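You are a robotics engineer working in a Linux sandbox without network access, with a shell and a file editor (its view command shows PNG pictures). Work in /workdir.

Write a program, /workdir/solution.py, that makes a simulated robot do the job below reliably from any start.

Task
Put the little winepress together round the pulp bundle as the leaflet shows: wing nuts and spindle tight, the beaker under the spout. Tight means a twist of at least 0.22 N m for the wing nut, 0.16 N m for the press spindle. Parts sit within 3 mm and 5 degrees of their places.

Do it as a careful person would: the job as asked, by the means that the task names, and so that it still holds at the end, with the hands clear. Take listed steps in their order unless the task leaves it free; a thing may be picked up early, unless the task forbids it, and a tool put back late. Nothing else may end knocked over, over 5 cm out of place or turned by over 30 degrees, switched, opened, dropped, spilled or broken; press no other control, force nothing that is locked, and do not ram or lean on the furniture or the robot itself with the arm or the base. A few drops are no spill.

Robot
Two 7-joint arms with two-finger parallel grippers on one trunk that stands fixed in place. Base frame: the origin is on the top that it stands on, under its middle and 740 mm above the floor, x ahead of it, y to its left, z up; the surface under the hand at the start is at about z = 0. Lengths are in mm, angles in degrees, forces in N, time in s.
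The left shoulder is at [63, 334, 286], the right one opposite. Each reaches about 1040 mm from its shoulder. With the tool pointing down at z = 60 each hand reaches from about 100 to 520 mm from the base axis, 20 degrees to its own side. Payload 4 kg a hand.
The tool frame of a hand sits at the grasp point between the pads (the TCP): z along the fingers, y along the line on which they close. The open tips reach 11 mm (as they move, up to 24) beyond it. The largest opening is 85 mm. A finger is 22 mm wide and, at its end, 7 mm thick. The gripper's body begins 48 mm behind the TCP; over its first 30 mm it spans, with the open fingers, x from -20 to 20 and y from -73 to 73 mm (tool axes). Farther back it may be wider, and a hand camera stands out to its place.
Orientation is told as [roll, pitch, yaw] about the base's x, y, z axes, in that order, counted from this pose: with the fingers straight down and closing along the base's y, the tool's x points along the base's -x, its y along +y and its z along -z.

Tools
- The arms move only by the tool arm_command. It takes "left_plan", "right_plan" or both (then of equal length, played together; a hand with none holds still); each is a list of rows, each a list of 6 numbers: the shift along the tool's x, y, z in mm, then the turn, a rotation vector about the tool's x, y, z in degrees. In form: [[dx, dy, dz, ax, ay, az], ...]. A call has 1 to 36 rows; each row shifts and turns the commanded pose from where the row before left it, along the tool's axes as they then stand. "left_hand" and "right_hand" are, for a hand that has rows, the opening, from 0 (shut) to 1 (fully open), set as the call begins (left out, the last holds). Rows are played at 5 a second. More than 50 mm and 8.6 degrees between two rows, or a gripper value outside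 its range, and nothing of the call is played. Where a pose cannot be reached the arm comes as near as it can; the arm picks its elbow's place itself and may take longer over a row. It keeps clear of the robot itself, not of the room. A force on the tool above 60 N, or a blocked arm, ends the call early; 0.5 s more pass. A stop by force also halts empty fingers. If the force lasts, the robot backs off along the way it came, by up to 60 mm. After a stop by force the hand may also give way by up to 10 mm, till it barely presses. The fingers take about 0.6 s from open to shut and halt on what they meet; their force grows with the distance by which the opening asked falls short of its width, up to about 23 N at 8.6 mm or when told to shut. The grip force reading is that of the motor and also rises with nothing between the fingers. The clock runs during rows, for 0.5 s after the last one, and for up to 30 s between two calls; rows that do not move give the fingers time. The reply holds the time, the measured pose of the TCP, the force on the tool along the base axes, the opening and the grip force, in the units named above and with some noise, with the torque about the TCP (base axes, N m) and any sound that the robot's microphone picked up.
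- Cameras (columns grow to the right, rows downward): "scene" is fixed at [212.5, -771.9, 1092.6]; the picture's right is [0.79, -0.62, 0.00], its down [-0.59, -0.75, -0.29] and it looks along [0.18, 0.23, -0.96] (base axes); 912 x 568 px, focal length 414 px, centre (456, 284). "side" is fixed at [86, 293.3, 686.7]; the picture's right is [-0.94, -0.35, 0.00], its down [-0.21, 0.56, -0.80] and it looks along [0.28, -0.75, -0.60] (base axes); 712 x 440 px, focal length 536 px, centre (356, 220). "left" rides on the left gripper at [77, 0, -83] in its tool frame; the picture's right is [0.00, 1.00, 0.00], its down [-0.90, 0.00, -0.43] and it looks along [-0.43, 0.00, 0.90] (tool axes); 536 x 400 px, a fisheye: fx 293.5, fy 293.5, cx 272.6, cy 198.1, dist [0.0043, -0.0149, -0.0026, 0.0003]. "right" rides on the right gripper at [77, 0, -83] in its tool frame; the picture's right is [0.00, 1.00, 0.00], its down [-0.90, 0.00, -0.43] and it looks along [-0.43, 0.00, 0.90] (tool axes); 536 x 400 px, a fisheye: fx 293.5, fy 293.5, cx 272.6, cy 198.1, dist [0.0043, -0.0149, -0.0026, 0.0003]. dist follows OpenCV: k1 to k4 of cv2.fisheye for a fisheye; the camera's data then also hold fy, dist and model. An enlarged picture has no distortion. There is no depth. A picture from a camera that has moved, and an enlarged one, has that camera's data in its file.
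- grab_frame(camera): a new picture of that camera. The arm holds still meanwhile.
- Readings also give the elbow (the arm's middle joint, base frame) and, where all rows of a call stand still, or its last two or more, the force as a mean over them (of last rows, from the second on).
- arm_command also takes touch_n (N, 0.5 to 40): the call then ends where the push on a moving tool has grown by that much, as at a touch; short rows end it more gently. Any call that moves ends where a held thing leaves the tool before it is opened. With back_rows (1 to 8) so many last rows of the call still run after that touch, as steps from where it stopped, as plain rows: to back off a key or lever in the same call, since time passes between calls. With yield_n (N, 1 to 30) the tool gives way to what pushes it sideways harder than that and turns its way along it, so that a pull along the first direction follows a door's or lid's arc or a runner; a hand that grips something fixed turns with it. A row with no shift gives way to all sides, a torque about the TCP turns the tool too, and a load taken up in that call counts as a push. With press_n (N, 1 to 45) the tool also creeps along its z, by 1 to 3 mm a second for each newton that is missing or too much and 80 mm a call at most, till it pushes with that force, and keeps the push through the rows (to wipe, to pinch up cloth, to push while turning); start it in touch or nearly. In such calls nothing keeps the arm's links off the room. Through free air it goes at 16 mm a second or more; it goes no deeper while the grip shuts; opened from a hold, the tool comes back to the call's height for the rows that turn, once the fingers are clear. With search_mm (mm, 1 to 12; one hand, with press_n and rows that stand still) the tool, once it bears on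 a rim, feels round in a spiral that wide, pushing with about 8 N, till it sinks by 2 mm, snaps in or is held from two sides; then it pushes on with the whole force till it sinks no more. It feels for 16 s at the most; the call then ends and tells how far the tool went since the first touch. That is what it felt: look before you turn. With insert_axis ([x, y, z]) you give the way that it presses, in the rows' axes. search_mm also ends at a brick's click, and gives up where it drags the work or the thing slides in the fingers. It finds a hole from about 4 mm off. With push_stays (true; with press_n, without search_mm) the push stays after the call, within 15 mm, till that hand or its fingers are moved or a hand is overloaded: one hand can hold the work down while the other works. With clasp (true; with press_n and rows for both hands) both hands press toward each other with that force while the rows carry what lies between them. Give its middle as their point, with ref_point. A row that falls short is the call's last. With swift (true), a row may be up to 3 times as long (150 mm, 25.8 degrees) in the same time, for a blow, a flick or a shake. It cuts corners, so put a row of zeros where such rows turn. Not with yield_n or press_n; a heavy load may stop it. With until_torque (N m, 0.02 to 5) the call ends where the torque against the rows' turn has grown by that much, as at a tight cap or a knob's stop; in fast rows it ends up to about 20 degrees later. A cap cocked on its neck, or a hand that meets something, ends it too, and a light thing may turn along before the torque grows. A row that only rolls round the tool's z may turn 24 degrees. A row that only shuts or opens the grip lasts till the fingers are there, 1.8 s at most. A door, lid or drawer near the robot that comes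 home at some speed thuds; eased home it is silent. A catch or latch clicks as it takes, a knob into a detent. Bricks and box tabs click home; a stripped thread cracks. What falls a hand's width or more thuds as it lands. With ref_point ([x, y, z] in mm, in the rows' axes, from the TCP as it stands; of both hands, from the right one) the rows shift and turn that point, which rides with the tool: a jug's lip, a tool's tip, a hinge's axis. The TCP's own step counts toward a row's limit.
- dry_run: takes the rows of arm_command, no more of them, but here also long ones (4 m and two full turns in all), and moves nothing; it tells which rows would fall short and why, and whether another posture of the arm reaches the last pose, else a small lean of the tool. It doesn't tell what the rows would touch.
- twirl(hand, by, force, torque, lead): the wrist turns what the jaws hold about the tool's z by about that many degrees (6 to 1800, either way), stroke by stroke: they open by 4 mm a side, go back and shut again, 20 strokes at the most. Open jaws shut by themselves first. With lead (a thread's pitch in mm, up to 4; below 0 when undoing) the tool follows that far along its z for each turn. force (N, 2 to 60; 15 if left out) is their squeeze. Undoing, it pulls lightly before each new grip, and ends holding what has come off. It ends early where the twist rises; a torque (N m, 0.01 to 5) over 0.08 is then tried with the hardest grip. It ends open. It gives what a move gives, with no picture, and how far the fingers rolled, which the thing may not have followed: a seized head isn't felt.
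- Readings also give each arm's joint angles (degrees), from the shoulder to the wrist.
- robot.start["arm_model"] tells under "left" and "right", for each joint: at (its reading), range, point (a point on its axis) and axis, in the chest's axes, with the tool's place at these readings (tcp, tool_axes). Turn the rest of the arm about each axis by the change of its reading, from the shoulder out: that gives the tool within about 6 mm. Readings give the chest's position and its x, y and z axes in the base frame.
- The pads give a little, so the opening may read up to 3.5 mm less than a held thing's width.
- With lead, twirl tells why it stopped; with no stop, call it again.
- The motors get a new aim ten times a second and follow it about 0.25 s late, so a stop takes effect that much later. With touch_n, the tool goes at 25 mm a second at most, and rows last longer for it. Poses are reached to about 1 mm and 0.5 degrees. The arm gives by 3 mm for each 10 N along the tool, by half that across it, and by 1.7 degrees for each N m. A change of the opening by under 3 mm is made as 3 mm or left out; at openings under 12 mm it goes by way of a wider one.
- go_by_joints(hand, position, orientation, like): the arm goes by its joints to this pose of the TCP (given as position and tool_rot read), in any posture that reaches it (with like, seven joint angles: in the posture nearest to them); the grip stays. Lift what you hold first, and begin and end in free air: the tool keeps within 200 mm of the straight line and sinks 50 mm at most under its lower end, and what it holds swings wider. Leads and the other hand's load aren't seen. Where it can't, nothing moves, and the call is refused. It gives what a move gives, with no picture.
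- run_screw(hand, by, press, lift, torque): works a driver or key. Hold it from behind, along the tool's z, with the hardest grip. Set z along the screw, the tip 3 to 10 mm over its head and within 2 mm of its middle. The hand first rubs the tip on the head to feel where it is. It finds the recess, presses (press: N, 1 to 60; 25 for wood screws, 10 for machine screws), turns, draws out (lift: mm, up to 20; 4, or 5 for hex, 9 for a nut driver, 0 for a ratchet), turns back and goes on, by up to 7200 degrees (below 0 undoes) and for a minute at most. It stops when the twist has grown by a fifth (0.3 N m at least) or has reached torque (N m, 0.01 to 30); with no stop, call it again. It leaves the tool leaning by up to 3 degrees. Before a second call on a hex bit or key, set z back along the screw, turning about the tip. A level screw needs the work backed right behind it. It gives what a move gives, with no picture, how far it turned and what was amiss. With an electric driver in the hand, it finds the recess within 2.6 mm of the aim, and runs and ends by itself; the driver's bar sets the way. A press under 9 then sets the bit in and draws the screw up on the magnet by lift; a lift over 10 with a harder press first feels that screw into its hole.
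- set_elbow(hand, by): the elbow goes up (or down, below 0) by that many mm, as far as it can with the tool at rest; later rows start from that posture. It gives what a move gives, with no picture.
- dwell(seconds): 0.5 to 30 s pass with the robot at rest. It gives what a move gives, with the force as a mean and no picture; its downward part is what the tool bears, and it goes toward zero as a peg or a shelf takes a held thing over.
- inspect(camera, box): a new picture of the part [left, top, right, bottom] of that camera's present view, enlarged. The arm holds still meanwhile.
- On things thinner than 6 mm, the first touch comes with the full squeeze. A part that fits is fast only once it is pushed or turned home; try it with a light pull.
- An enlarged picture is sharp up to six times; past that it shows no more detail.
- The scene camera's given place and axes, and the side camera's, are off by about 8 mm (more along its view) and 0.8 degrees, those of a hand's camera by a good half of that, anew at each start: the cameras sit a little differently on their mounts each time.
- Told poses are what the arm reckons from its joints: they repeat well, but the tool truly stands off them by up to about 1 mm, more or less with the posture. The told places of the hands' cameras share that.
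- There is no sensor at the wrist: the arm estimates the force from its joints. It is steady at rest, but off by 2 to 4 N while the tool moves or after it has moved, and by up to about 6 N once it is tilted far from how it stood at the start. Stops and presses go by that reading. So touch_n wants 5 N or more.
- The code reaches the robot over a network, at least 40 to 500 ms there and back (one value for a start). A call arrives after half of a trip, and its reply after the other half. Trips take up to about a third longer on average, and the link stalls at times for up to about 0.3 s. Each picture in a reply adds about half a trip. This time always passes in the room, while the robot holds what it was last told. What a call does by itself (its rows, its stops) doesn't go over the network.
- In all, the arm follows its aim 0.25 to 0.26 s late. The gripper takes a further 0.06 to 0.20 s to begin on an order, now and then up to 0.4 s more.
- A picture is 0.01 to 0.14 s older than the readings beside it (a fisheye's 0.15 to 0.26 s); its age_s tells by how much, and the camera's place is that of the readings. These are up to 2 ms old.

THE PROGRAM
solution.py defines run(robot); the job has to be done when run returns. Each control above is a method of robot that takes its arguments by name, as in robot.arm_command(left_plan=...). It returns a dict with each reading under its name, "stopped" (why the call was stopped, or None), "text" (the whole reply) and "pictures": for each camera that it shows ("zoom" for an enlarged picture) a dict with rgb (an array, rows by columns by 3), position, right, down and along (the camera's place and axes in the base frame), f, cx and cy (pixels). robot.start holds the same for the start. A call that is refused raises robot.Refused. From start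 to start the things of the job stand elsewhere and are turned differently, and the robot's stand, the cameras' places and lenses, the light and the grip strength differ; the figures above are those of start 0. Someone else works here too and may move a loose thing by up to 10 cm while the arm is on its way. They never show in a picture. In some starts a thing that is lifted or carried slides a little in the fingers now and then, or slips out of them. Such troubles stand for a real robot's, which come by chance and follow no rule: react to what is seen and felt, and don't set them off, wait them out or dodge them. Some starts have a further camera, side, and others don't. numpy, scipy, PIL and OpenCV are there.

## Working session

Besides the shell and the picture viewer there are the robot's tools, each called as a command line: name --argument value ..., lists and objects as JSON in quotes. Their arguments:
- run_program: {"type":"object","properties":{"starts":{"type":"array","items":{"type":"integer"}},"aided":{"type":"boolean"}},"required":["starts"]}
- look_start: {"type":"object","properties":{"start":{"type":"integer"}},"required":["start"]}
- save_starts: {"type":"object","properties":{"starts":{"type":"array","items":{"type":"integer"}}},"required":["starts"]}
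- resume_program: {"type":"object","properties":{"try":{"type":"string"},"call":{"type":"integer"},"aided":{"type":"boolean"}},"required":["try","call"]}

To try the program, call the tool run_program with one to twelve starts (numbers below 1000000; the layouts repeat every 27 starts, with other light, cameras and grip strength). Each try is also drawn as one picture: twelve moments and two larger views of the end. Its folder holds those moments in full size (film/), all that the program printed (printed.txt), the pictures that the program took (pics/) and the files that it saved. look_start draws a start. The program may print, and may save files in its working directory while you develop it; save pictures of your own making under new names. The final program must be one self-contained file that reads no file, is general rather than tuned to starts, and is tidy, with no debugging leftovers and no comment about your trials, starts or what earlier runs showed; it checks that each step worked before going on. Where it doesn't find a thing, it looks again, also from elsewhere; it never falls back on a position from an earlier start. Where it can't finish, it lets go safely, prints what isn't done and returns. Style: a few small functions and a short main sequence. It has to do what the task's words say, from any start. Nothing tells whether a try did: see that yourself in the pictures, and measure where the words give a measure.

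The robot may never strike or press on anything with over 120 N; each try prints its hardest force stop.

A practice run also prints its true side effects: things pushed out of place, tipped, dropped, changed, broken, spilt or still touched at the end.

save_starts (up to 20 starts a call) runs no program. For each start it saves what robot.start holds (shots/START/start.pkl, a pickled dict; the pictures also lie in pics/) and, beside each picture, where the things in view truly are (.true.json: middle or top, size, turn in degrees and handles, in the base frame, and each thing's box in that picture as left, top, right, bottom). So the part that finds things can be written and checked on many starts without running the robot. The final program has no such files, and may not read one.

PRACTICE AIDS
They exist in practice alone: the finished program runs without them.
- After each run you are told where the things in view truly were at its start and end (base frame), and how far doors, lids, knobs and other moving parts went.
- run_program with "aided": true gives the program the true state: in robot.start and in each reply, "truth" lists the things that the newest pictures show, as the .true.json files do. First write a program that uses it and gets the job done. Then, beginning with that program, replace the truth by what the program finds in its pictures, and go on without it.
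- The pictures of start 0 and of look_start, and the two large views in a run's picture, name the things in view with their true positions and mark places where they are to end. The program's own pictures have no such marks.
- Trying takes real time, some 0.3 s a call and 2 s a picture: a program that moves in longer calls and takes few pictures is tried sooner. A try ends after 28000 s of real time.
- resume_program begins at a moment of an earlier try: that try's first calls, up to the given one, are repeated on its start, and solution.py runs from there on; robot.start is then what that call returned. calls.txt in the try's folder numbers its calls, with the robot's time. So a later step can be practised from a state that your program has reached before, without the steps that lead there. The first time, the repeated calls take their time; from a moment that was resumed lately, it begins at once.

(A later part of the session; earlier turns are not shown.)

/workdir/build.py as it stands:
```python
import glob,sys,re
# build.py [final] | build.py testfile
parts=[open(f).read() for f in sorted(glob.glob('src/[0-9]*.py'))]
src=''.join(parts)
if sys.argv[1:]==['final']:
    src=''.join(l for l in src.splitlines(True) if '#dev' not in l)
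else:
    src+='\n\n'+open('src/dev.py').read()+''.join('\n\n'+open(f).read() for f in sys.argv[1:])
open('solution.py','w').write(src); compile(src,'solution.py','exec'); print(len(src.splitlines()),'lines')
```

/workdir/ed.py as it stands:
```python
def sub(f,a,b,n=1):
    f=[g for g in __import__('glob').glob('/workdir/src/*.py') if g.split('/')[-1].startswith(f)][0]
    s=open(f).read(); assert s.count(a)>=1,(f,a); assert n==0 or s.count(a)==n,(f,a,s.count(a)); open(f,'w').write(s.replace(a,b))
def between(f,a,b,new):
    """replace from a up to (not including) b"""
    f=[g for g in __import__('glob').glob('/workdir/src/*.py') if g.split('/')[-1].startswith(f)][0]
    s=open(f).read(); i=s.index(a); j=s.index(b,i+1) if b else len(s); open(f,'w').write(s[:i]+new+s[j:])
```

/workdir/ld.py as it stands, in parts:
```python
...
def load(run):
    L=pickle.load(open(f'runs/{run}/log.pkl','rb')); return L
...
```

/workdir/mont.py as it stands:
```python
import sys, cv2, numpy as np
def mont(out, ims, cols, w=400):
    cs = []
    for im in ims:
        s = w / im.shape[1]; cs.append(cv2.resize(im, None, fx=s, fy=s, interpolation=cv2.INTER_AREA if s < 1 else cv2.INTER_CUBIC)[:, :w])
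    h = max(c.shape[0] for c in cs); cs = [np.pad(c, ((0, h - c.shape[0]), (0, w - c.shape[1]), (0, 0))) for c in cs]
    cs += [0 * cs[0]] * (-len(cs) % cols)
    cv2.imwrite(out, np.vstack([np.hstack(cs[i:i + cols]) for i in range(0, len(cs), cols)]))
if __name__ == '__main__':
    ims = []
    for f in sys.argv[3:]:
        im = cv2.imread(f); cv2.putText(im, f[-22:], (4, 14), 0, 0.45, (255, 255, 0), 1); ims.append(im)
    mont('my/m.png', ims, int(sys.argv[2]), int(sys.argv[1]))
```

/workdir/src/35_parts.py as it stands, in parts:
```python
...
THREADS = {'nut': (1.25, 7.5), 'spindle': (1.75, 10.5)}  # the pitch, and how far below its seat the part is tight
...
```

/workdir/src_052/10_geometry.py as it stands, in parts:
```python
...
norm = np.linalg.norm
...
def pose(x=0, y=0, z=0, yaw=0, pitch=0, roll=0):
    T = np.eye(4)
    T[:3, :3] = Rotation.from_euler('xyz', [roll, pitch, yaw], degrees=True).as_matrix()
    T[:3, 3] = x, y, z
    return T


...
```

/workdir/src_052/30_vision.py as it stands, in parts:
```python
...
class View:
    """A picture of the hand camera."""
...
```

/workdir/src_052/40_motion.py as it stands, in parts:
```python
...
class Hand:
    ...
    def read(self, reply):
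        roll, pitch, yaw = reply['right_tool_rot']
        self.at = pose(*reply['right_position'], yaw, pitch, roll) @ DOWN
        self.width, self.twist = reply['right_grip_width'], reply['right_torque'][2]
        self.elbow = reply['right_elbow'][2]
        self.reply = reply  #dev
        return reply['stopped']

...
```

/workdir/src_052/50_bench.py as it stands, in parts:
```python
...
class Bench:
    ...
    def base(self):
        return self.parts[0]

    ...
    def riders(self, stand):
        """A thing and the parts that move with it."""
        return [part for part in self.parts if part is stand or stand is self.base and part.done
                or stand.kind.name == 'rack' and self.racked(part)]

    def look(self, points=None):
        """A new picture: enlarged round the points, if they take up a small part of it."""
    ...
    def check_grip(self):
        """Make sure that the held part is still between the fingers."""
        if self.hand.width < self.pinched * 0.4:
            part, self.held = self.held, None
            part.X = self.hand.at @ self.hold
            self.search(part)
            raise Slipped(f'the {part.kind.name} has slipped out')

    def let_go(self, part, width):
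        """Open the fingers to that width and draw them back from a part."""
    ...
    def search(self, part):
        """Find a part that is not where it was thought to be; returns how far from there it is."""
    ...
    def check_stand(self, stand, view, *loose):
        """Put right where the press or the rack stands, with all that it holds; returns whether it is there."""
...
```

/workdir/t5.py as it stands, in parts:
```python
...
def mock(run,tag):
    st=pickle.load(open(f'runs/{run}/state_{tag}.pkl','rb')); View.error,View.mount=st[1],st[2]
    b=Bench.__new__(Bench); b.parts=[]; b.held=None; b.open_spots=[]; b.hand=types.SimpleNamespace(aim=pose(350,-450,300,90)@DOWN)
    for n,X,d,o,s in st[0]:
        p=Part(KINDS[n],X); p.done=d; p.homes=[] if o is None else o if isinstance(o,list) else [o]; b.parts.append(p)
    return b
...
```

run_program --starts '[200,201,202,203,204,205,206,207,212,213,219,241]'

```text
start 200: the program ran to its end; ended at 909 s after 568 calls; force stops 0; side effects: none; picture: runs/052_start200/film.png
truly, at the start (base frame, mm): winepress base middle [296.0, -442.0, 101.0], turned -93.0 degrees; oak stave middle [169.0, -112.0, 52.0], turned -96.0 degrees; oak stave middle [164.0, -164.0, 52.0], turned -96.0 degrees; oak stave middle [159.0, -216.0, 52.0], turned -96.0 degrees; oak stave middle [217.0, -117.0, 52.0], turned -96.0 degrees; oak stave middle [212.0, -169.0, 52.0], turned -96.0 degrees; oak stave middle [207.0, -220.0, 52.0], turned -96.0 degrees; oak stave middle [265.0, -122.0, 52.0], turned -96.0 degrees; oak stave middle [260.0, -173.0, 52.0], turned -96.0 degrees; oak stave middle [254.0, -225.0, 52.0], turned -96.0 degrees; tied pulp bundle middle [271.0, -736.0, 34.0], turned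 -80.0 degrees; steel hoop middle [389.0, -197.0, 10.0], turned -94.0 degrees; wooden follower middle [587.0, -654.0, 22.0], turned 18.0 degrees; crossbeam middle [388.0, -769.0, 9.0], turned -88.0 degrees; juice beaker middle [135.0, -743.0, 19.0], turned -130.0 degrees; wing nut middle [236.0, -891.0, 10.0], turned -97.0 degrees
truly, at the end (base frame, mm): winepress base middle [295.0, -451.0, 101.0], turned -93.0 degrees; oak stave middle [381.0, -456.0, 105.0], turned 87.0 degrees; oak stave middle [289.0, -503.0, 105.0], turned 147.0 degrees; oak stave middle [335.0, -395.0, 105.0], turned 167.0 degrees; oak stave middle [267.0, -429.0, 105.0], turned 67.0 degrees; oak stave middle [265.0, -470.0, 105.0], turned 106.0 degrees; oak stave middle [370.0, -417.0, 105.0], turned 127.0 degrees; oak stave middle [329.0, -512.0, 105.0], turned -173.0 degrees; oak stave middle [365.0, -494.0, 105.0], turned 47.0 degrees; oak stave middle [295.0, -400.0, 105.0], turned -153.0 degrees; tied pulp bundle middle [321.0, -453.0, 106.0], turned -158.0 degrees; steel hoop middle [322.0, -453.0, 146.0], turned -128.0 degrees; wooden follower middle [322.0, -454.0, 136.0], turned 30.0 degrees; crossbeam middle [321.0, -453.0, 181.0], turned -93.0 degrees; juice beaker middle [135.0, -743.0, 19.0], turned -130.0 degrees; wing nut middle [329.0, -328.0, 209.0], turned 178.0 degrees
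Stopped: the nut is not to be seen. Not done: wing nuts, tightening the wing nuts, spindle, tightening the spindle, beaker

start 201: the program ran to its end; ended at 1288 s after 664 calls; force stops 0; side effects: none; picture: runs/052_start201/film.png
truly, at the start (base frame, mm): winepress base middle [333.0, -469.0, 101.0], turned -88.0 degrees; oak stave middle [186.0, -156.0, 52.0], turned -91.0 degrees; oak stave middle [185.0, -208.0, 52.0], turned -91.0 degrees; oak stave middle [185.0, -260.0, 52.0], turned -91.0 degrees; oak stave middle [234.0, -156.0, 52.0], turned -91.0 degrees; oak stave middle [233.0, -208.0, 52.0], turned -91.0 degrees; oak stave middle [233.0, -260.0, 52.0], turned -91.0 degrees; oak stave middle [282.0, -157.0, 52.0], turned -91.0 degrees; oak stave middle [281.0, -209.0, 52.0], turned -91.0 degrees; oak stave middle [281.0, -261.0, 52.0], turned -91.0 degrees; tied pulp bundle middle [116.0, -568.0, 28.0], turned -178.0 degrees; steel hoop middle [411.0, -192.0, 10.0], turned -111.0 degrees; wooden follower middle [198.0, -890.0, 22.0], turned 139.0 degrees; crossbeam middle [502.0, -790.0, 9.0], turned -115.0 degrees; juice beaker middle [382.0, -736.0, 19.0], turned 78.0 degrees; wing nut middle [579.0, -447.0, 10.0], turned -136.0 degrees
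truly, at the end (base frame, mm): winepress base middle [332.0, -469.0, 101.0], turned -88.0 degrees; oak stave middle [304.0, -490.0, 105.0], turned 111.0 degrees; oak stave middle [403.0, -429.0, 105.0], turned 132.0 degrees; oak stave middle [367.0, -409.0, 105.0], turned 172.0 degrees; oak stave middle [418.0, -467.0, 105.0], turned 92.0 degrees; oak stave middle [331.0, -520.0, 105.0], turned 152.0 degrees; oak stave middle [371.0, -527.0, 105.0], turned -168.0 degrees; oak stave middle [303.0, -449.0, 105.0], turned 71.0 degrees; oak stave middle [405.0, -505.0, 105.0], turned 52.0 degrees; oak stave middle [328.0, -418.0, 105.0], turned 32.0 degrees; tied pulp bundle middle [358.0, -468.0, 106.0], turned -176.0 degrees; steel hoop middle [358.0, -468.0, 146.0], turned -21.0 degrees; wooden follower middle [358.0, -469.0, 136.0], turned 125.0 degrees; crossbeam middle [359.0, -469.0, 181.0], turned -88.0 degrees; juice beaker middle [243.0, -473.0, 23.0], turned 34.0 degrees; wing nut middle [356.0, -343.0, 201.0], turned 149.0 degrees
The winepress is together.

start 202: the program ran to its end; ended at 1443 s after 656 calls; force stops 0; side effects: none; picture: runs/052_start202/film.png
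truly, at the start (base frame, mm): winepress base middle [412.0, -395.0, 101.0], turned -90.0 degrees; oak stave middle [153.0, -142.0, 52.0], turned -93.0 degrees; oak stave middle [150.0, -194.0, 52.0], turned -93.0 degrees; oak stave middle [147.0, -246.0, 52.0], turned -93.0 degrees; oak stave middle [201.0, -145.0, 52.0], turned -93.0 degrees; oak stave middle [198.0, -197.0, 52.0], turned -93.0 degrees; oak stave middle [195.0, -249.0, 52.0], turned -93.0 degrees; oak stave middle [249.0, -148.0, 52.0], turned -93.0 degrees; oak stave middle [246.0, -200.0, 52.0], turned -93.0 degrees; oak stave middle [243.0, -252.0, 52.0], turned -93.0 degrees; tied pulp bundle middle [134.0, -632.0, 32.0], turned 38.0 degrees; steel hoop middle [387.0, -106.0, 10.0], turned -104.0 degrees; wooden follower middle [225.0, -828.0, 22.0], turned -78.0 degrees; crossbeam middle [433.0, -744.0, 9.0], turned -90.0 degrees; juice beaker middle [180.0, -401.0, 19.0], turned -148.0 degrees; wing nut middle [137.0, -535.0, 10.0], turned 179.0 degrees
truly, at the end (base frame, mm): winepress base middle [412.0, -395.0, 101.0], turned -90.0 degrees; oak stave middle [410.0, -343.0, 105.0], turned -150.0 degrees; oak stave middle [485.0, -357.0, 105.0], turned 130.0 degrees; oak stave middle [450.0, -337.0, 105.0], turned 170.0 degrees; oak stave middle [383.0, -374.0, 105.0], turned -110.0 degrees; oak stave middle [410.0, -446.0, 105.0], turned 150.0 degrees; oak stave middle [450.0, -453.0, 105.0], turned -170.0 degrees; oak stave middle [499.0, -394.0, 105.0], turned 90.0 degrees; oak stave middle [384.0, -415.0, 105.0], turned 110.0 degrees; oak stave middle [485.0, -433.0, 105.0], turned -130.0 degrees; tied pulp bundle middle [440.0, -394.0, 106.0], turned -7.0 degrees; steel hoop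 middle [440.0, -393.0, 146.0], turned -15.0 degrees; wooden follower middle [440.0, -394.0, 136.0], turned -91.0 degrees; crossbeam middle [438.0, -395.0, 181.0], turned -90.0 degrees; juice beaker middle [325.0, -394.0, 23.0], turned 167.0 degrees; wing nut middle [439.0, -520.0, 201.0], turned 122.0 degrees
The winepress is together.

start 203: the program ran to its end; ended at 1387 s after 750 calls; force stops 0; side effects: none; picture: runs/052_start203/film.png
truly, at the start (base frame, mm): winepress base middle [225.0, -90.0, 101.0], turned -170.0 degrees; oak stave middle [188.0, 248.0, 52.0], turned -97.0 degrees; oak stave middle [182.0, 196.0, 52.0], turned -97.0 degrees; oak stave middle [175.0, 145.0, 52.0], turned -97.0 degrees; oak stave middle [236.0, 242.0, 52.0], turned -97.0 degrees; oak stave middle [229.0, 190.0, 52.0], turned -97.0 degrees; oak stave middle [223.0, 139.0, 52.0], turned -97.0 degrees; oak stave middle [283.0, 236.0, 52.0], turned -97.0 degrees; oak stave middle [277.0, 185.0, 52.0], turned -97.0 degrees; oak stave middle [271.0, 133.0, 52.0], turned -97.0 degrees; tied pulp bundle middle [306.0, -355.0, 34.0], turned -94.0 degrees; steel hoop middle [423.0, 239.0, 10.0], turned 70.0 degrees; wooden follower middle [265.0, -515.0, 22.0], turned -85.0 degrees; crossbeam middle [607.0, -299.0, 9.0], turned 0.0 degrees; juice beaker middle [127.0, -503.0, 19.0], turned 58.0 degrees; wing nut middle [484.0, -64.0, 10.0], turned -4.0 degrees
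truly, at the end (base frame, mm): winepress base middle [225.0, -90.0, 101.0], turned -170.0 degrees; oak stave middle [199.0, -168.0, 105.0], turned 150.0 degrees; oak stave middle [239.0, -175.0, 105.0], turned -170.0 degrees; oak stave middle [173.0, -96.0, 105.0], turned -110.0 degrees; oak stave middle [289.0, -117.0, 105.0], turned -91.0 degrees; oak stave middle [240.0, -58.0, 105.0], turned 170.0 degrees; oak stave middle [275.0, -155.0, 105.0], turned -130.0 degrees; oak stave middle [174.0, -136.0, 105.0], turned -70.0 degrees; oak stave middle [275.0, -78.0, 105.0], turned -50.0 degrees; oak stave middle [200.0, -65.0, 105.0], turned -150.0 degrees; tied pulp bundle middle [229.0, -117.0, 106.0], turned -84.0 degrees; steel hoop middle [229.0, -117.0, 146.0], turned 32.0 degrees; wooden follower middle [230.0, -117.0, 136.0], turned -61.0 degrees; crossbeam middle [230.0, -117.0, 181.0], turned 10.0 degrees; juice beaker middle [210.0, -2.0, 23.0], turned -171.0 degrees; wing nut middle [106.0, -138.0, 201.0], turned 57.0 degrees
The winepress is together.

start 204: the program ran to its end; ended at 1142 s after 604 calls; force stops 0; side effects: none; picture: runs/052_start204/film.png
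truly, at the start (base frame, mm): winepress base middle [385.0, -522.0, 101.0], turned -89.0 degrees; oak stave middle [223.0, -169.0, 52.0], turned -102.0 degrees; oak stave middle [212.0, -220.0, 52.0], turned -102.0 degrees; oak stave middle [202.0, -271.0, 52.0], turned -102.0 degrees; oak stave middle [270.0, -179.0, 52.0], turned -102.0 degrees; oak stave middle [259.0, -230.0, 52.0], turned -102.0 degrees; oak stave middle [249.0, -281.0, 52.0], turned -102.0 degrees; oak stave middle [317.0, -189.0, 52.0], turned -102.0 degrees; oak stave middle [306.0, -240.0, 52.0], turned -102.0 degrees; oak stave middle [296.0, -291.0, 52.0], turned -102.0 degrees; tied pulp bundle middle [329.0, -746.0, 32.0], turned -63.0 degrees; steel hoop middle [454.0, -256.0, 10.0], turned 14.0 degrees; wooden follower middle [226.0, -910.0, 22.0], turned 61.0 degrees; crossbeam middle [436.0, -840.0, 9.0], turned -87.0 degrees; juice beaker middle [169.0, -425.0, 19.0], turned -151.0 degrees; wing nut middle [524.0, -752.0, 10.0], turned -41.0 degrees
truly, at the end (base frame, mm): winepress base middle [384.0, -522.0, 101.0], turned -89.0 degrees; oak stave middle [356.0, -543.0, 105.0], turned 111.0 degrees; oak stave middle [457.0, -483.0, 105.0], turned 131.0 degrees; oak stave middle [421.0, -463.0, 105.0], turned 171.0 degrees; oak stave middle [471.0, -521.0, 105.0], turned 91.0 degrees; oak stave middle [382.0, -574.0, 105.0], turned 151.0 degrees; oak stave middle [422.0, -581.0, 105.0], turned -169.0 degrees; oak stave middle [458.0, -560.0, 105.0], turned 51.0 degrees; oak stave middle [356.0, -502.0, 105.0], turned -109.0 degrees; oak stave middle [382.0, -471.0, 105.0], turned 31.0 degrees; tied pulp bundle middle [412.0, -521.0, 106.0], turned -136.0 degrees; steel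 hoop middle [413.0, -523.0, 146.0], turned -70.0 degrees; wooden follower middle [412.0, -522.0, 136.0], turned 77.0 degrees; crossbeam middle [412.0, -523.0, 181.0], turned -90.0 degrees; juice beaker middle [296.0, -524.0, 23.0], turned 90.0 degrees; wing nut middle [410.0, -397.0, 201.0], turned 142.0 degrees
The winepress is together.

start 205: the program ran to its end; ended at 1613 s after 822 calls; force stops 0; side effects: none; picture: runs/052_start205/film.png
truly, at the start (base frame, mm): winepress base middle [354.0, -290.0, 101.0], turned -89.0 degrees; oak stave middle [130.0, 1.0, 52.0], turned -77.0 degrees; oak stave middle [141.0, -49.0, 52.0], turned -77.0 degrees; oak stave middle [153.0, -100.0, 52.0], turned -77.0 degrees; oak stave middle [176.0, 12.0, 52.0], turned -77.0 degrees; oak stave middle [188.0, -39.0, 52.0], turned -77.0 degrees; oak stave middle [200.0, -89.0, 52.0], turned -77.0 degrees; oak stave middle [223.0, 23.0, 52.0], turned -77.0 degrees; oak stave middle [235.0, -28.0, 52.0], turned -77.0 degrees; oak stave middle [247.0, -78.0, 52.0], turned -77.0 degrees; tied pulp bundle middle [203.0, -590.0, 31.0], turned 10.0 degrees; steel hoop middle [450.0, 75.0, 10.0], turned 6.0 degrees; wooden follower middle [200.0, -750.0, 22.0], turned -38.0 degrees; crossbeam middle [445.0, -625.0, 9.0], turned -90.0 degrees; juice beaker middle [163.0, -344.0, 19.0], turned -151.0 degrees; wing nut middle [510.0, -546.0, 10.0], turned -124.0 degrees
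truly, at the end (base frame, mm): winepress base middle [354.0, -290.0, 101.0], turned -89.0 degrees; oak stave middle [326.0, -310.0, 105.0], turned 111.0 degrees; oak stave middle [428.0, -327.0, 105.0], turned -129.0 degrees; oak stave middle [351.0, -238.0, 105.0], turned -149.0 degrees; oak stave middle [393.0, -348.0, 105.0], turned -169.0 degrees; oak stave middle [427.0, -251.0, 105.0], turned 131.0 degrees; oak stave middle [353.0, -341.0, 105.0], turned 151.0 degrees; oak stave middle [391.0, -230.0, 105.0], turned 171.0 degrees; oak stave middle [441.0, -289.0, 105.0], turned 91.0 degrees; oak stave middle [325.0, -270.0, 105.0], turned -109.0 degrees; tied pulp bundle middle [382.0, -288.0, 106.0], turned -35.0 degrees; steel hoop middle [382.0, -289.0, 146.0], turned 35.0 degrees; wooden follower middle [381.0, -290.0, 136.0], turned 7.0 degrees; crossbeam middle [382.0, -288.0, 181.0], turned 91.0 degrees; juice beaker middle [265.0, -291.0, 23.0], turned -89.0 degrees; wing nut middle [380.0, -164.0, 201.0], turned 170.0 degrees
The winepress is together.

start 206: the program ran to its end; ended at 1224 s after 644 calls; force stops 0; side effects: none; picture: runs/052_start206/film.png
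truly, at the start (base frame, mm): winepress base middle [345.0, -449.0, 101.0], turned -94.0 degrees; oak stave middle [132.0, -148.0, 52.0], turned -77.0 degrees; oak stave middle [144.0, -199.0, 52.0], turned -77.0 degrees; oak stave middle [155.0, -250.0, 52.0], turned -77.0 degrees; oak stave middle [179.0, -138.0, 52.0], turned -77.0 degrees; oak stave middle [190.0, -188.0, 52.0], turned -77.0 degrees; oak stave middle [202.0, -239.0, 52.0], turned -77.0 degrees; oak stave middle [225.0, -127.0, 52.0], turned -77.0 degrees; oak stave middle [237.0, -177.0, 52.0], turned -77.0 degrees; oak stave middle [249.0, -228.0, 52.0], turned -77.0 degrees; tied pulp bundle middle [96.0, -503.0, 28.0], turned 131.0 degrees; steel hoop middle [404.0, -149.0, 10.0], turned -97.0 degrees; wooden follower middle [42.0, -675.0, 22.0], turned -123.0 degrees; crossbeam middle [598.0, -714.0, 9.0], turned 99.0 degrees; juice beaker middle [122.0, -871.0, 19.0], turned 160.0 degrees; wing nut middle [494.0, -677.0, 10.0], turned 116.0 degrees
truly, at the end (base frame, mm): winepress base middle [344.0, -449.0, 101.0], turned -94.0 degrees; oak stave middle [346.0, -397.0, 105.0], turned -155.0 degrees; oak stave middle [377.0, -510.0, 105.0], turned -174.0 degrees; oak stave middle [386.0, -393.0, 105.0], turned 166.0 degrees; oak stave middle [314.0, -466.0, 105.0], turned 106.0 degrees; oak stave middle [337.0, -500.0, 105.0], turned 146.0 degrees; oak stave middle [420.0, -415.0, 105.0], turned 125.0 degrees; oak stave middle [317.0, -426.0, 105.0], turned 65.0 degrees; oak stave middle [431.0, -455.0, 105.0], turned -94.0 degrees; oak stave middle [414.0, -493.0, 105.0], turned -134.0 degrees; tied pulp bundle middle [370.0, -450.0, 106.0], turned 175.0 degrees; steel hoop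 middle [373.0, -451.0, 146.0], turned -168.0 degrees; wooden follower middle [372.0, -450.0, 136.0], turned -127.0 degrees; crossbeam middle [372.0, -450.0, 181.0], turned 86.0 degrees; juice beaker middle [255.0, -441.0, 23.0], turned 87.0 degrees; wing nut middle [362.0, -575.0, 201.0], turned 119.0 degrees
The winepress is together.

start 207: the program ran to its end; ended at 1390 s after 618 calls; force stops 0; side effects: none; picture: runs/052_start207/film.png
truly, at the start (base frame, mm): winepress base middle [375.0, -521.0, 101.0], turned -100.0 degrees; oak stave middle [168.0, -197.0, 52.0], turned -89.0 degrees; oak stave middle [169.0, -249.0, 52.0], turned -89.0 degrees; oak stave middle [170.0, -301.0, 52.0], turned -89.0 degrees; oak stave middle [216.0, -196.0, 52.0], turned -89.0 degrees; oak stave middle [217.0, -248.0, 52.0], turned -89.0 degrees; oak stave middle [218.0, -300.0, 52.0], turned -89.0 degrees; oak stave middle [264.0, -195.0, 52.0], turned -89.0 degrees; oak stave middle [265.0, -247.0, 52.0], turned -89.0 degrees; oak stave middle [266.0, -299.0, 52.0], turned -89.0 degrees; tied pulp bundle middle [249.0, -762.0, 34.0], turned -91.0 degrees; steel hoop middle [439.0, -237.0, 10.0], turned -169.0 degrees; wooden follower middle [85.0, -860.0, 22.0], turned -107.0 degrees; crossbeam middle [515.0, -728.0, 9.0], turned -5.0 degrees; juice beaker middle [140.0, -465.0, 19.0], turned 129.0 degrees; wing nut middle [165.0, -563.0, 10.0], turned -47.0 degrees
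truly, at the end (base frame, mm): winepress base middle [375.0, -521.0, 101.0], turned -100.0 degrees; oak stave middle [401.0, -585.0, 105.0], turned 179.0 degrees; oak stave middle [423.0, -470.0, 105.0], turned 160.0 degrees; oak stave middle [350.0, -496.0, 105.0], turned 59.0 degrees; oak stave middle [363.0, -572.0, 105.0], turned 139.0 degrees; oak stave middle [454.0, -497.0, 105.0], turned 119.0 degrees; oak stave middle [439.0, -572.0, 105.0], turned -140.0 degrees; oak stave middle [343.0, -536.0, 105.0], turned 99.0 degrees; oak stave middle [382.0, -470.0, 105.0], turned -161.0 degrees; oak stave middle [460.0, -537.0, 105.0], turned 79.0 degrees; tied pulp bundle middle [402.0, -526.0, 106.0], turned -161.0 degrees; steel hoop middle [403.0, -526.0, 146.0], turned -120.0 degrees; wooden follower middle [401.0, -526.0, 136.0], turned -103.0 degrees; crossbeam middle [402.0, -527.0, 181.0], turned -101.0 degrees; juice beaker middle [286.0, -505.0, 23.0], turned 72.0 degrees; wing nut middle [424.0, -403.0, 201.0], turned -36.0 degrees
The winepress is together.

start 212: the program ran to its end; ended at 1207 s after 624 calls; force stops 0; side effects: none; picture: runs/052_start212/film.png
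truly, at the start (base frame, mm): winepress base middle [342.0, -486.0, 101.0], turned -91.0 degrees; oak stave middle [192.0, -192.0, 52.0], turned -83.0 degrees; oak stave middle [199.0, -243.0, 52.0], turned -83.0 degrees; oak stave middle [205.0, -295.0, 52.0], turned -83.0 degrees; oak stave middle [240.0, -185.0, 52.0], turned -83.0 degrees; oak stave middle [246.0, -237.0, 52.0], turned -83.0 degrees; oak stave middle [253.0, -288.0, 52.0], turned -83.0 degrees; oak stave middle [287.0, -179.0, 52.0], turned -83.0 degrees; oak stave middle [294.0, -231.0, 52.0], turned -83.0 degrees; oak stave middle [301.0, -282.0, 52.0], turned -83.0 degrees; tied pulp bundle middle [117.0, -679.0, 28.0], turned 148.0 degrees; steel hoop middle [420.0, -175.0, 10.0], turned -1.0 degrees; wooden follower middle [226.0, -909.0, 22.0], turned -120.0 degrees; crossbeam middle [467.0, -819.0, 9.0], turned -95.0 degrees; juice beaker middle [133.0, -519.0, 19.0], turned -9.0 degrees; wing nut middle [568.0, -678.0, 10.0], turned -103.0 degrees
truly, at the end (base frame, mm): winepress base middle [341.0, -486.0, 101.0], turned -91.0 degrees; oak stave middle [378.0, -544.0, 105.0], turned -171.0 degrees; oak stave middle [414.0, -448.0, 105.0], turned 129.0 degrees; oak stave middle [380.0, -427.0, 105.0], turned 169.0 degrees; oak stave middle [312.0, -506.0, 105.0], turned 110.0 degrees; oak stave middle [338.0, -537.0, 105.0], turned 149.0 degrees; oak stave middle [313.0, -465.0, 105.0], turned 70.0 degrees; oak stave middle [414.0, -524.0, 105.0], turned 49.0 degrees; oak stave middle [428.0, -487.0, 105.0], turned 89.0 degrees; oak stave middle [339.0, -434.0, 105.0], turned 30.0 degrees; tied pulp bundle middle [368.0, -485.0, 106.0], turned 86.0 degrees; steel hoop middle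 [370.0, -486.0, 146.0], turned -76.0 degrees; wooden follower middle [369.0, -487.0, 136.0], turned -121.0 degrees; crossbeam middle [369.0, -485.0, 181.0], turned -91.0 degrees; juice beaker middle [253.0, -485.0, 23.0], turned -121.0 degrees; wing nut middle [370.0, -361.0, 201.0], turned 155.0 degrees
The winepress is together.

start 213: the program ran to its end; ended at 1211 s after 649 calls; force stops 0; side effects: none; picture: runs/052_start213/film.png
truly, at the start (base frame, mm): winepress base middle [363.0, -410.0, 101.0], turned -90.0 degrees; oak stave middle [127.0, -90.0, 52.0], turned -94.0 degrees; oak stave middle [123.0, -142.0, 52.0], turned -94.0 degrees; oak stave middle [119.0, -194.0, 52.0], turned -94.0 degrees; oak stave middle [175.0, -93.0, 52.0], turned -94.0 degrees; oak stave middle [171.0, -145.0, 52.0], turned -94.0 degrees; oak stave middle [167.0, -197.0, 52.0], turned -94.0 degrees; oak stave middle [223.0, -97.0, 52.0], turned -94.0 degrees; oak stave middle [219.0, -149.0, 52.0], turned -94.0 degrees; oak stave middle [215.0, -201.0, 52.0], turned -94.0 degrees; tied pulp bundle middle [92.0, -629.0, 28.0], turned -46.0 degrees; steel hoop middle [418.0, -140.0, 10.0], turned -88.0 degrees; wooden follower middle [111.0, -775.0, 22.0], turned -174.0 degrees; crossbeam middle [554.0, -692.0, 9.0], turned 96.0 degrees; juice beaker middle [137.0, -461.0, 19.0], turned 28.0 degrees; wing nut middle [530.0, -414.0, 10.0], turned -154.0 degrees
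truly, at the end (base frame, mm): winepress base middle [361.0, -410.0, 101.0], turned -90.0 degrees; oak stave middle [434.0, -449.0, 105.0], turned -130.0 degrees; oak stave middle [358.0, -461.0, 105.0], turned 150.0 degrees; oak stave middle [398.0, -351.0, 105.0], turned 170.0 degrees; oak stave middle [448.0, -410.0, 105.0], turned 90.0 degrees; oak stave middle [434.0, -372.0, 105.0], turned 130.0 degrees; oak stave middle [399.0, -469.0, 105.0], turned -170.0 degrees; oak stave middle [333.0, -390.0, 105.0], turned -111.0 degrees; oak stave middle [333.0, -430.0, 105.0], turned 110.0 degrees; oak stave middle [358.0, -359.0, 105.0], turned -150.0 degrees; tied pulp bundle middle [389.0, -409.0, 106.0], turned -91.0 degrees; steel hoop middle [389.0, -410.0, 146.0], turned 167.0 degrees; wooden follower middle [389.0, -409.0, 136.0], turned -159.0 degrees; crossbeam middle [389.0, -411.0, 181.0], turned 90.0 degrees; juice beaker middle [271.0, -411.0, 23.0], turned -15.0 degrees; wing nut middle [388.0, -535.0, 201.0], turned -55.0 degrees
The winepress is together.

start 219: the program ran to its end; ended at 1187 s after 600 calls; force stops 0; side effects: none; picture: runs/052_start219/film.png
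truly, at the start (base frame, mm): winepress base middle [347.0, -323.0, 101.0], turned 1.0 degrees; oak stave middle [125.0, -4.0, 52.0], turned -73.0 degrees; oak stave middle [140.0, -54.0, 52.0], turned -73.0 degrees; oak stave middle [156.0, -103.0, 52.0], turned -73.0 degrees; oak stave middle [170.0, 10.0, 52.0], turned -73.0 degrees; oak stave middle [186.0, -39.0, 52.0], turned -73.0 degrees; oak stave middle [202.0, -89.0, 52.0], turned -73.0 degrees; oak stave middle [216.0, 25.0, 52.0], turned -73.0 degrees; oak stave middle [232.0, -25.0, 52.0], turned -73.0 degrees; oak stave middle [247.0, -75.0, 52.0], turned -73.0 degrees; tied pulp bundle middle [267.0, -543.0, 34.0], turned -103.0 degrees; steel hoop middle [409.0, -12.0, 10.0], turned -112.0 degrees; wooden follower middle [82.0, -671.0, 22.0], turned 145.0 degrees; crossbeam middle [572.0, -519.0, 9.0], turned 174.0 degrees; juice beaker middle [245.0, -740.0, 19.0], turned 43.0 degrees; wing nut middle [380.0, -533.0, 10.0], turned -46.0 degrees
truly, at the end (base frame, mm): winepress base middle [347.0, -323.0, 101.0], turned 1.0 degrees; oak stave middle [296.0, -327.0, 105.0], turned 121.0 degrees; oak stave middle [308.0, -251.0, 105.0], turned -139.0 degrees; oak stave middle [328.0, -352.0, 105.0], turned 161.0 degrees; oak stave middle [288.0, -287.0, 105.0], turned -99.0 degrees; oak stave middle [384.0, -250.0, 105.0], turned 141.0 degrees; oak stave middle [345.0, -237.0, 105.0], turned 1.0 degrees; oak stave middle [405.0, -284.0, 105.0], turned -79.0 degrees; oak stave middle [399.0, -324.0, 105.0], turned 61.0 degrees; oak stave middle [369.0, -351.0, 105.0], turned -159.0 degrees; tied pulp bundle middle [348.0, -297.0, 106.0], turned -162.0 degrees; steel hoop middle [346.0,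 -295.0, 146.0], turned 154.0 degrees; wooden follower middle [347.0, -297.0, 136.0], turned 127.0 degrees; crossbeam middle [348.0, -297.0, 181.0], turned -179.0 degrees; juice beaker middle [348.0, -412.0, 23.0], turned 0.0 degrees; wing nut middle [472.0, -293.0, 201.0], turned 156.0 degrees
The winepress is together.

start 241: the program ran to its end; ended at 1072 s after 569 calls; force stops 0; side effects: none; picture: runs/052_start241/film.png
truly, at the start (base frame, mm): winepress base middle [380.0, -326.0, 101.0], turned 0.0 degrees; oak stave middle [89.0, -63.0, 52.0], turned -80.0 degrees; oak stave middle [99.0, -114.0, 52.0], turned -80.0 degrees; oak stave middle [108.0, -165.0, 52.0], turned -80.0 degrees; oak stave middle [137.0, -54.0, 52.0], turned -80.0 degrees; oak stave middle [146.0, -105.0, 52.0], turned -80.0 degrees; oak stave middle [155.0, -156.0, 52.0], turned -80.0 degrees; oak stave middle [184.0, -45.0, 52.0], turned -80.0 degrees; oak stave middle [193.0, -97.0, 52.0], turned -80.0 degrees; oak stave middle [202.0, -148.0, 52.0], turned -80.0 degrees; tied pulp bundle middle [196.0, -543.0, 34.0], turned -120.0 degrees; steel hoop middle [364.0, -26.0, 10.0], turned -74.0 degrees; wooden follower middle [257.0, -712.0, 22.0], turned 98.0 degrees; crossbeam middle [438.0, -622.0, 9.0], turned -90.0 degrees; juice beaker middle [542.0, -541.0, 19.0], turned 159.0 degrees; wing nut middle [136.0, -429.0, 10.0], turned -8.0 degrees
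truly, at the end (base frame, mm): winepress base middle [380.0, -326.0, 101.0], turned 0.0 degrees; oak stave middle [431.0, -329.0, 105.0], turned -120.0 degrees; oak stave middle [400.0, -355.0, 105.0], turned -160.0 degrees; oak stave middle [359.0, -355.0, 105.0], turned 160.0 degrees; oak stave middle [321.0, -288.0, 105.0], turned -100.0 degrees; oak stave middle [419.0, -253.0, 105.0], turned 140.0 degrees; oak stave middle [380.0, -239.0, 105.0], turned 180.0 degrees; oak stave middle [438.0, -288.0, 105.0], turned -80.0 degrees; oak stave middle [328.0, -328.0, 105.0], turned 120.0 degrees; oak stave middle [342.0, -253.0, 105.0], turned -140.0 degrees; tied pulp bundle middle [379.0, -298.0, 106.0], turned -120.0 degrees; steel hoop middle [380.0, -298.0, 146.0], turned -149.0 degrees; wooden follower middle [381.0, -299.0, 136.0], turned 83.0 degrees; crossbeam middle [381.0, -299.0, 181.0], turned 0.0 degrees; juice beaker middle [378.0, -414.0, 23.0], turned 37.0 degrees; wing nut middle [505.0, -299.0, 201.0], turned -27.0 degrees
The winepress is together.
```

```bash
cd /workdir; cmp solution.py final_052.py && cmp solution.py runs/052_start241/solution.py && echo same; for s in 200 201 202 203 204 205 206 207 212 213 219 241; do echo -n "$s: "; grep grab_frame runs/052_start$s/calls.txt | awk '{printf "%s@%d ",$1,$2}'; echo; done; python3 - <<'EOF'
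import cv2, numpy as np, glob
from mont import mont
ims=[]
s=200
L=[l.split() for l in open(f'runs/052_start{s}/calls.txt')]
pc=[(int(l[0]),float(l[1]),l[3]) for l in L if l[3] in('grab_frame','inspect')]
files=[f for f in sorted(glob.glob(f'runs/052_start{s}/pics/*.png'),key=lambda f:int(f.split('/')[-1].split('_')[0])) if not f.split('/')[-1].startswith('000')]
print(len(pc),len(files))
sel=[(p,f) for p,f in zip(pc,files) if p[1]>520 and p[2]=='inspect'][-54:]
for p,f in sel:
    im=cv2.resize(cv2.imread(f),(300,300)); cv2.putText(im,f't{p[1]} {f.split("/")[-1][:3]}',(3,18),0,0.65,(255,255,0),2); ims.append(im)
mont('my/s200.png',ims,9,200); print(len(ims))
EOF
```

```text
same
200: 5@10 8@12 11@14 14@16 17@18 20@20 288@475 291@479 307@506 310@508 313@510 316@512 319@514 322@516 368@609 371@611 374@613 377@615 380@617 383@620 386@642 389@645 392@647 395@649 398@652 401@654 404@656 425@691 428@693 431@695 434@698 437@700 440@702 444@726 447@729 450@731 453@734 456@736 459@738 462@741 529@849 532@851 535@854 538@856 541@858 544@860 548@881 551@883 554@885 557@888 560@890 563@892 566@894 
201: 5@10 8@13 11@15 14@18 17@20 20@23 291@512 293@514 299@523 302@527 308@537 
202: 5@12 8@15 11@19 14@22 17@25 20@28 287@593 289@595 295@606 298@613 305@629 
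203: 5@9 8@11 11@13 14@16 17@18 20@20 292@447 294@449 306@463 309@469 311@470 317@480 320@486 326@494 556@988 559@990 562@993 565@995 568@997 571@999 
204: 5@12 8@14 11@16 14@18 17@20 20@22 291@472 293@474 299@483 302@488 310@504 
205: 5@11 8@14 11@17 14@19 17@22 20@25 267@480 270@483 273@485 276@488 279@491 282@493 298@531 301@533 304@536 307@539 310@541 313@544 347@610 350@619 371@662 374@665 377@668 380@671 383@673 386@676 475@843 478@846 481@849 484@852 487@855 490@857 
206: 5@11 8@14 11@16 14@18 17@21 20@23 314@526 322@537 325@540 
207: 5@11 8@14 11@18 14@21 17@24 20@27 291@589 293@591 299@602 302@609 309@625 
212: 5@10 8@12 11@14 14@16 17@19 20@21 291@491 293@493 299@503 302@508 309@521 
213: 5@10 8@12 11@14 14@17 17@19 20@21 281@472 289@482 292@487 
219: 5@10 8@13 11@16 14@18 17@21 20@24 280@484 282@486 288@496 291@501 297@511 
241: 5@10 8@13 11@15 14@17 17@19 20@22 280@448 282@449 288@458 291@463 297@473 
154 154
30
```

View /workdir/my/s200.png

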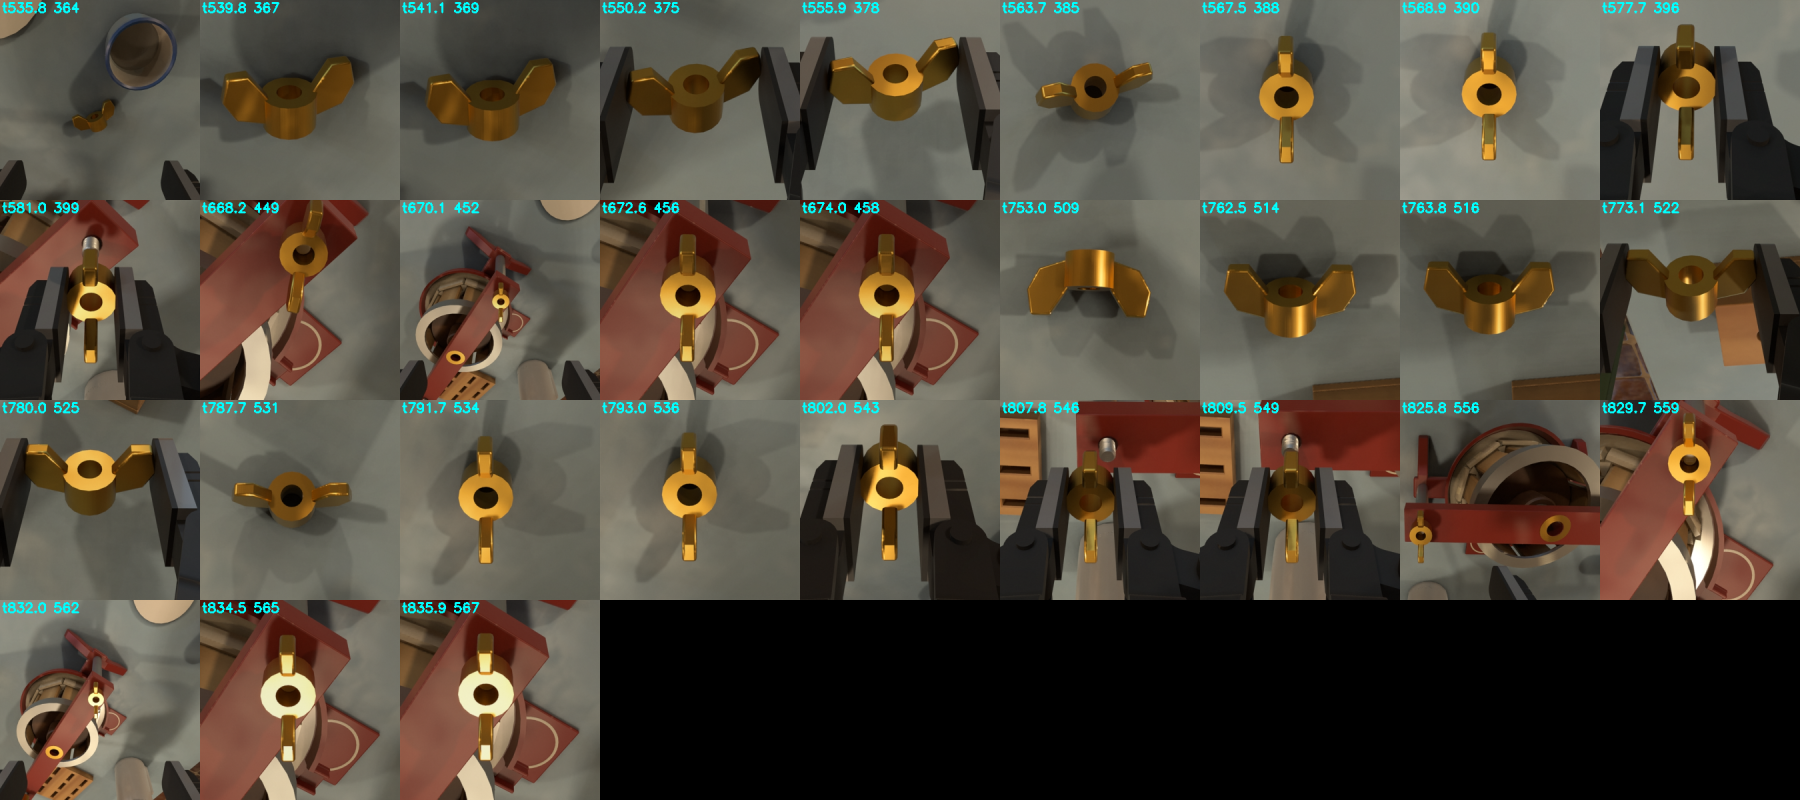

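View /workdir/runs/052_start200/film.png

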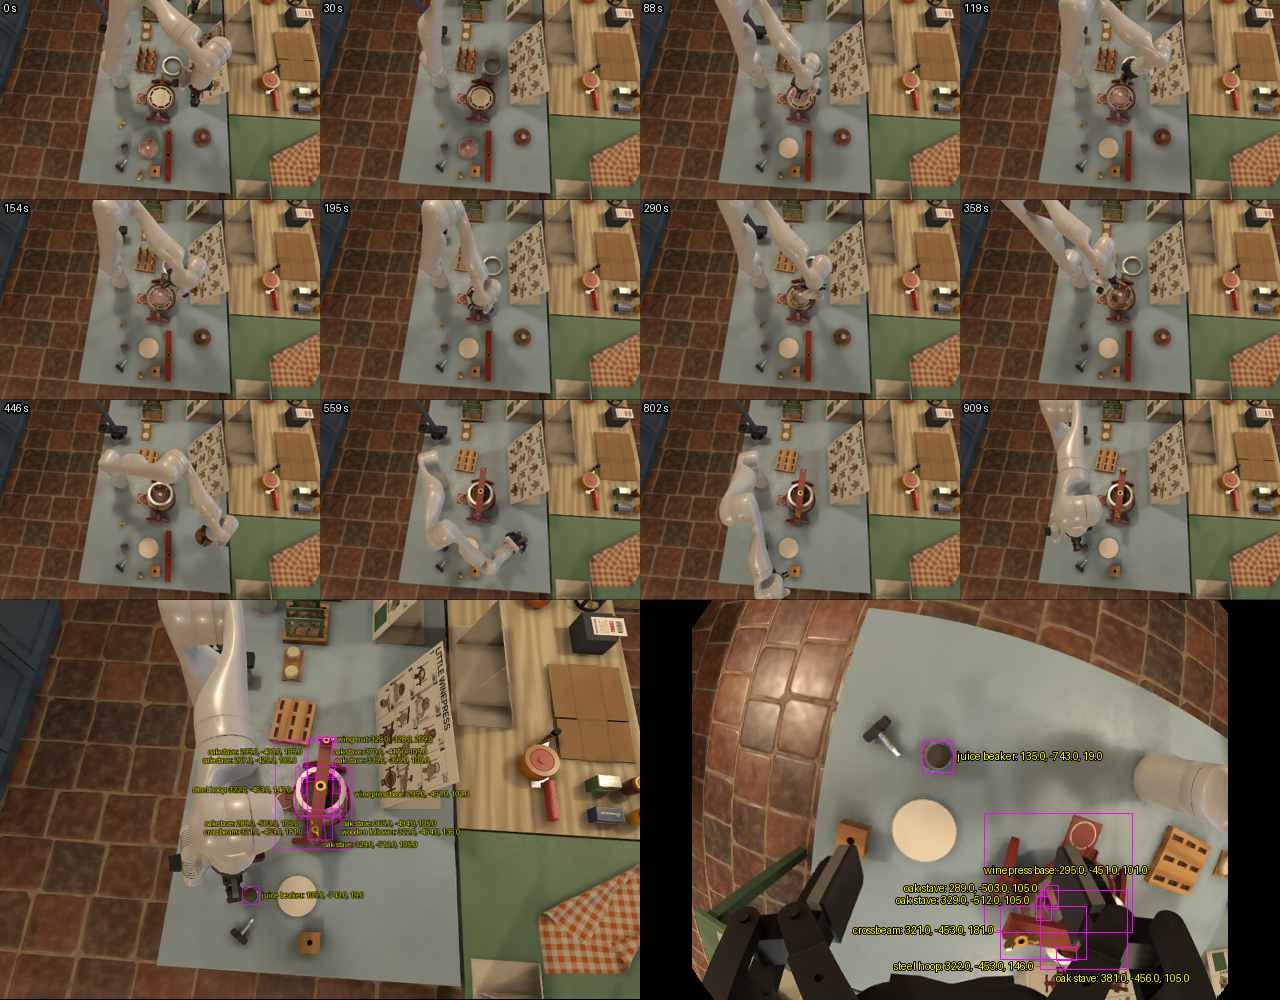

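```bash
cd /workdir; awk '($2>577 && $2<611){printf "%s:%s ",$2,substr($4,1,5)} END{print ""}' runs/052_start200/calls.txt; cat t5.py | head -40; grep -n "" runs/050_start214/calls.txt | awk '$2>586 && $2<606' | grep "insp\|grab"; ls runs/050_start214/pics/*.png | wc -l
```

```text
577.6:arm_c 577.7:inspe 578.0:dry_r 581.0:arm_c 581.0:inspe 582.3:arm_c 584.4:arm_c 601.6:arm_c 603.3:arm_c 603.5:dry_r 603.9:arm_c 604.1:dry_r 609.5:arm_c 609.6:grab_ 609.7:dry_r 
exec(open('dv.py').read())
import sys,types
_LOG[0]=open('/dev/null','w')
def mock(run,tag):
    st=pickle.load(open(f'runs/{run}/state_{tag}.pkl','rb')); View.error,View.mount=st[1],st[2]
    b=Bench.__new__(Bench); b.parts=[]; b.held=None; b.open_spots=[]; b.hand=types.SimpleNamespace(aim=pose(350,-450,300,90)@DOWN)
    for n,X,d,o,s in st[0]:
        p=Part(KINDS[n],X); p.done=d; p.homes=[] if o is None else o if isinstance(o,list) else [o]; b.parts.append(p)
    return b
def jobof(i):
    k=dict(STEPS[i][1].keywords); n,every=k.pop('name'),k.pop('every'); seats=SEATS[n]
    return n,Job(np.concatenate([spun(s,every) for s in seats]),**k)
if __name__=='__main__':
  for d in sorted(glob.glob('runs/026_start*')):
    run=d[5:]; out=[]
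    for i,tag in ((6,'beam0'),(8,'tightnut1'),(10,'tightspindle0')):
        if not os.path.exists(f'{d}/state_{tag}.pkl'): continue
        b=mock(run,tag); n,job=jobof(i)
        for p in b.all(n):
            t=time.time(); g=plan(b,p,job)
            if g is None: out.append(f'{n}:NONE'); continue
            end=g.job.frame(b)@g.seat@inv(p.X)@g.T
            s=f'{n}:{"D" if g.job is job else "S%.0f"%tilt(g.seat)} {g.cost:.1f} l{180-tilt(g.T):.0f}/{180-tilt(end):.0f} {time.time()-t:.0f}s'
            if n=='beaker':
                p.X=b.base.X@g.seat@pose(2,2); g2=plan(b,p,job); s+=f' w{g.width} re:'+('None' if g2 is None else f'{g2.cost:.1f}')
            out.append(s)
    print(run[-2:]," | ".join(out),flush=True)
371:371 586.7 s inspect
374:374 591.3 s inspect
381:381 604.0 s inspect
169
```

```bash
cd /workdir; python3 - <<'EOF'
exec(open('ed.py').read())
sub('50', '''            part.X = self.hand.at @ self.hold
            self.search(part)
''', '''            part.X = self.hand.at @ self.hold
            if part.kind.name in THREADS and part.X[2, 3] > 150 and norm((part.X - self.base.X)[:2, 3]) < 150:
                self.check_stand(self.base, self.look())  # caught on its thread, it may have dragged the press
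            self.search(part)
''')
EOF
python3 build.py; cat > t_cs.py <<'EOF'
exec(open('t5.py').read().split("def jobof")[0])
import json
run='050_start214'
L=[l.split() for l in open(f'runs/{run}/calls.txt')]
pc=[(int(l[0]),float(l[1]),l[3]) for l in L if l[3] in('grab_frame','inspect')]
files=[f for f in sorted(glob.glob(f'runs/{run}/pics/*.png'),key=lambda f:int(f.split('/')[-1].split('_')[0])) if not f.split('/')[-1].startswith('000')]
def pic(f):
    p=json.load(open(f[:-4]+'.json')); p['rgb']=cv2.imread(f)[...,::-1]; return p
for t in (591.3,604.0,572.5):
    i=min(range(len(pc)),key=lambda i:abs(pc[i][1]-t)); out=[]
    for d in ((0,0),(9,0),(-9,0),(0,9),(0,-9)):
        b=mock(run,'nut0'); true=b.base.X.copy()
        for p in b.riders(b.base): p.X=pose(*d)@p.X
        ok=b.check_stand(b.base,View(pic(files[i]),85,[]))
        out.append((bool(ok),round(float(norm((b.base.X-true)[:2,3])),1)))
    print(pc[i],out,flush=True)
EOF
timeout 100 python3 t_cs.py
```

```text
1711 lines
(374, 591.3, 'inspect') [(True, 1.5), (True, 1.6), (True, 0.9), (True, 1.6), (True, 1.5)]
(381, 604.0, 'inspect') [(True, 1.4), (True, 1.4), (True, 1.4), (True, 2.0), (True, 1.3)]
(360, 572.5, 'inspect') [(True, 0.0), (True, 0.0), (True, 0.0), (True, 0.0), (True, 0.1)]
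```

```bash
cd /workdir; python3 build.py final; cp solution.py final_053.py; rm -rf src_053; cp -r src src_053; diff final_052.py final_053.py; awk 'length>120' solution.py | wc -l; grep -c "#dev" solution.py; python3 -c "import solution"
```

```text
1652 lines
947a948,949
>             if part.kind.name in THREADS and part.X[2, 3] > 150 and norm((part.X - self.base.X)[:2, 3]) < 150:
>                 self.check_stand(self.base, self.look())  # caught on its thread, it may have dragged the press
0
0
```

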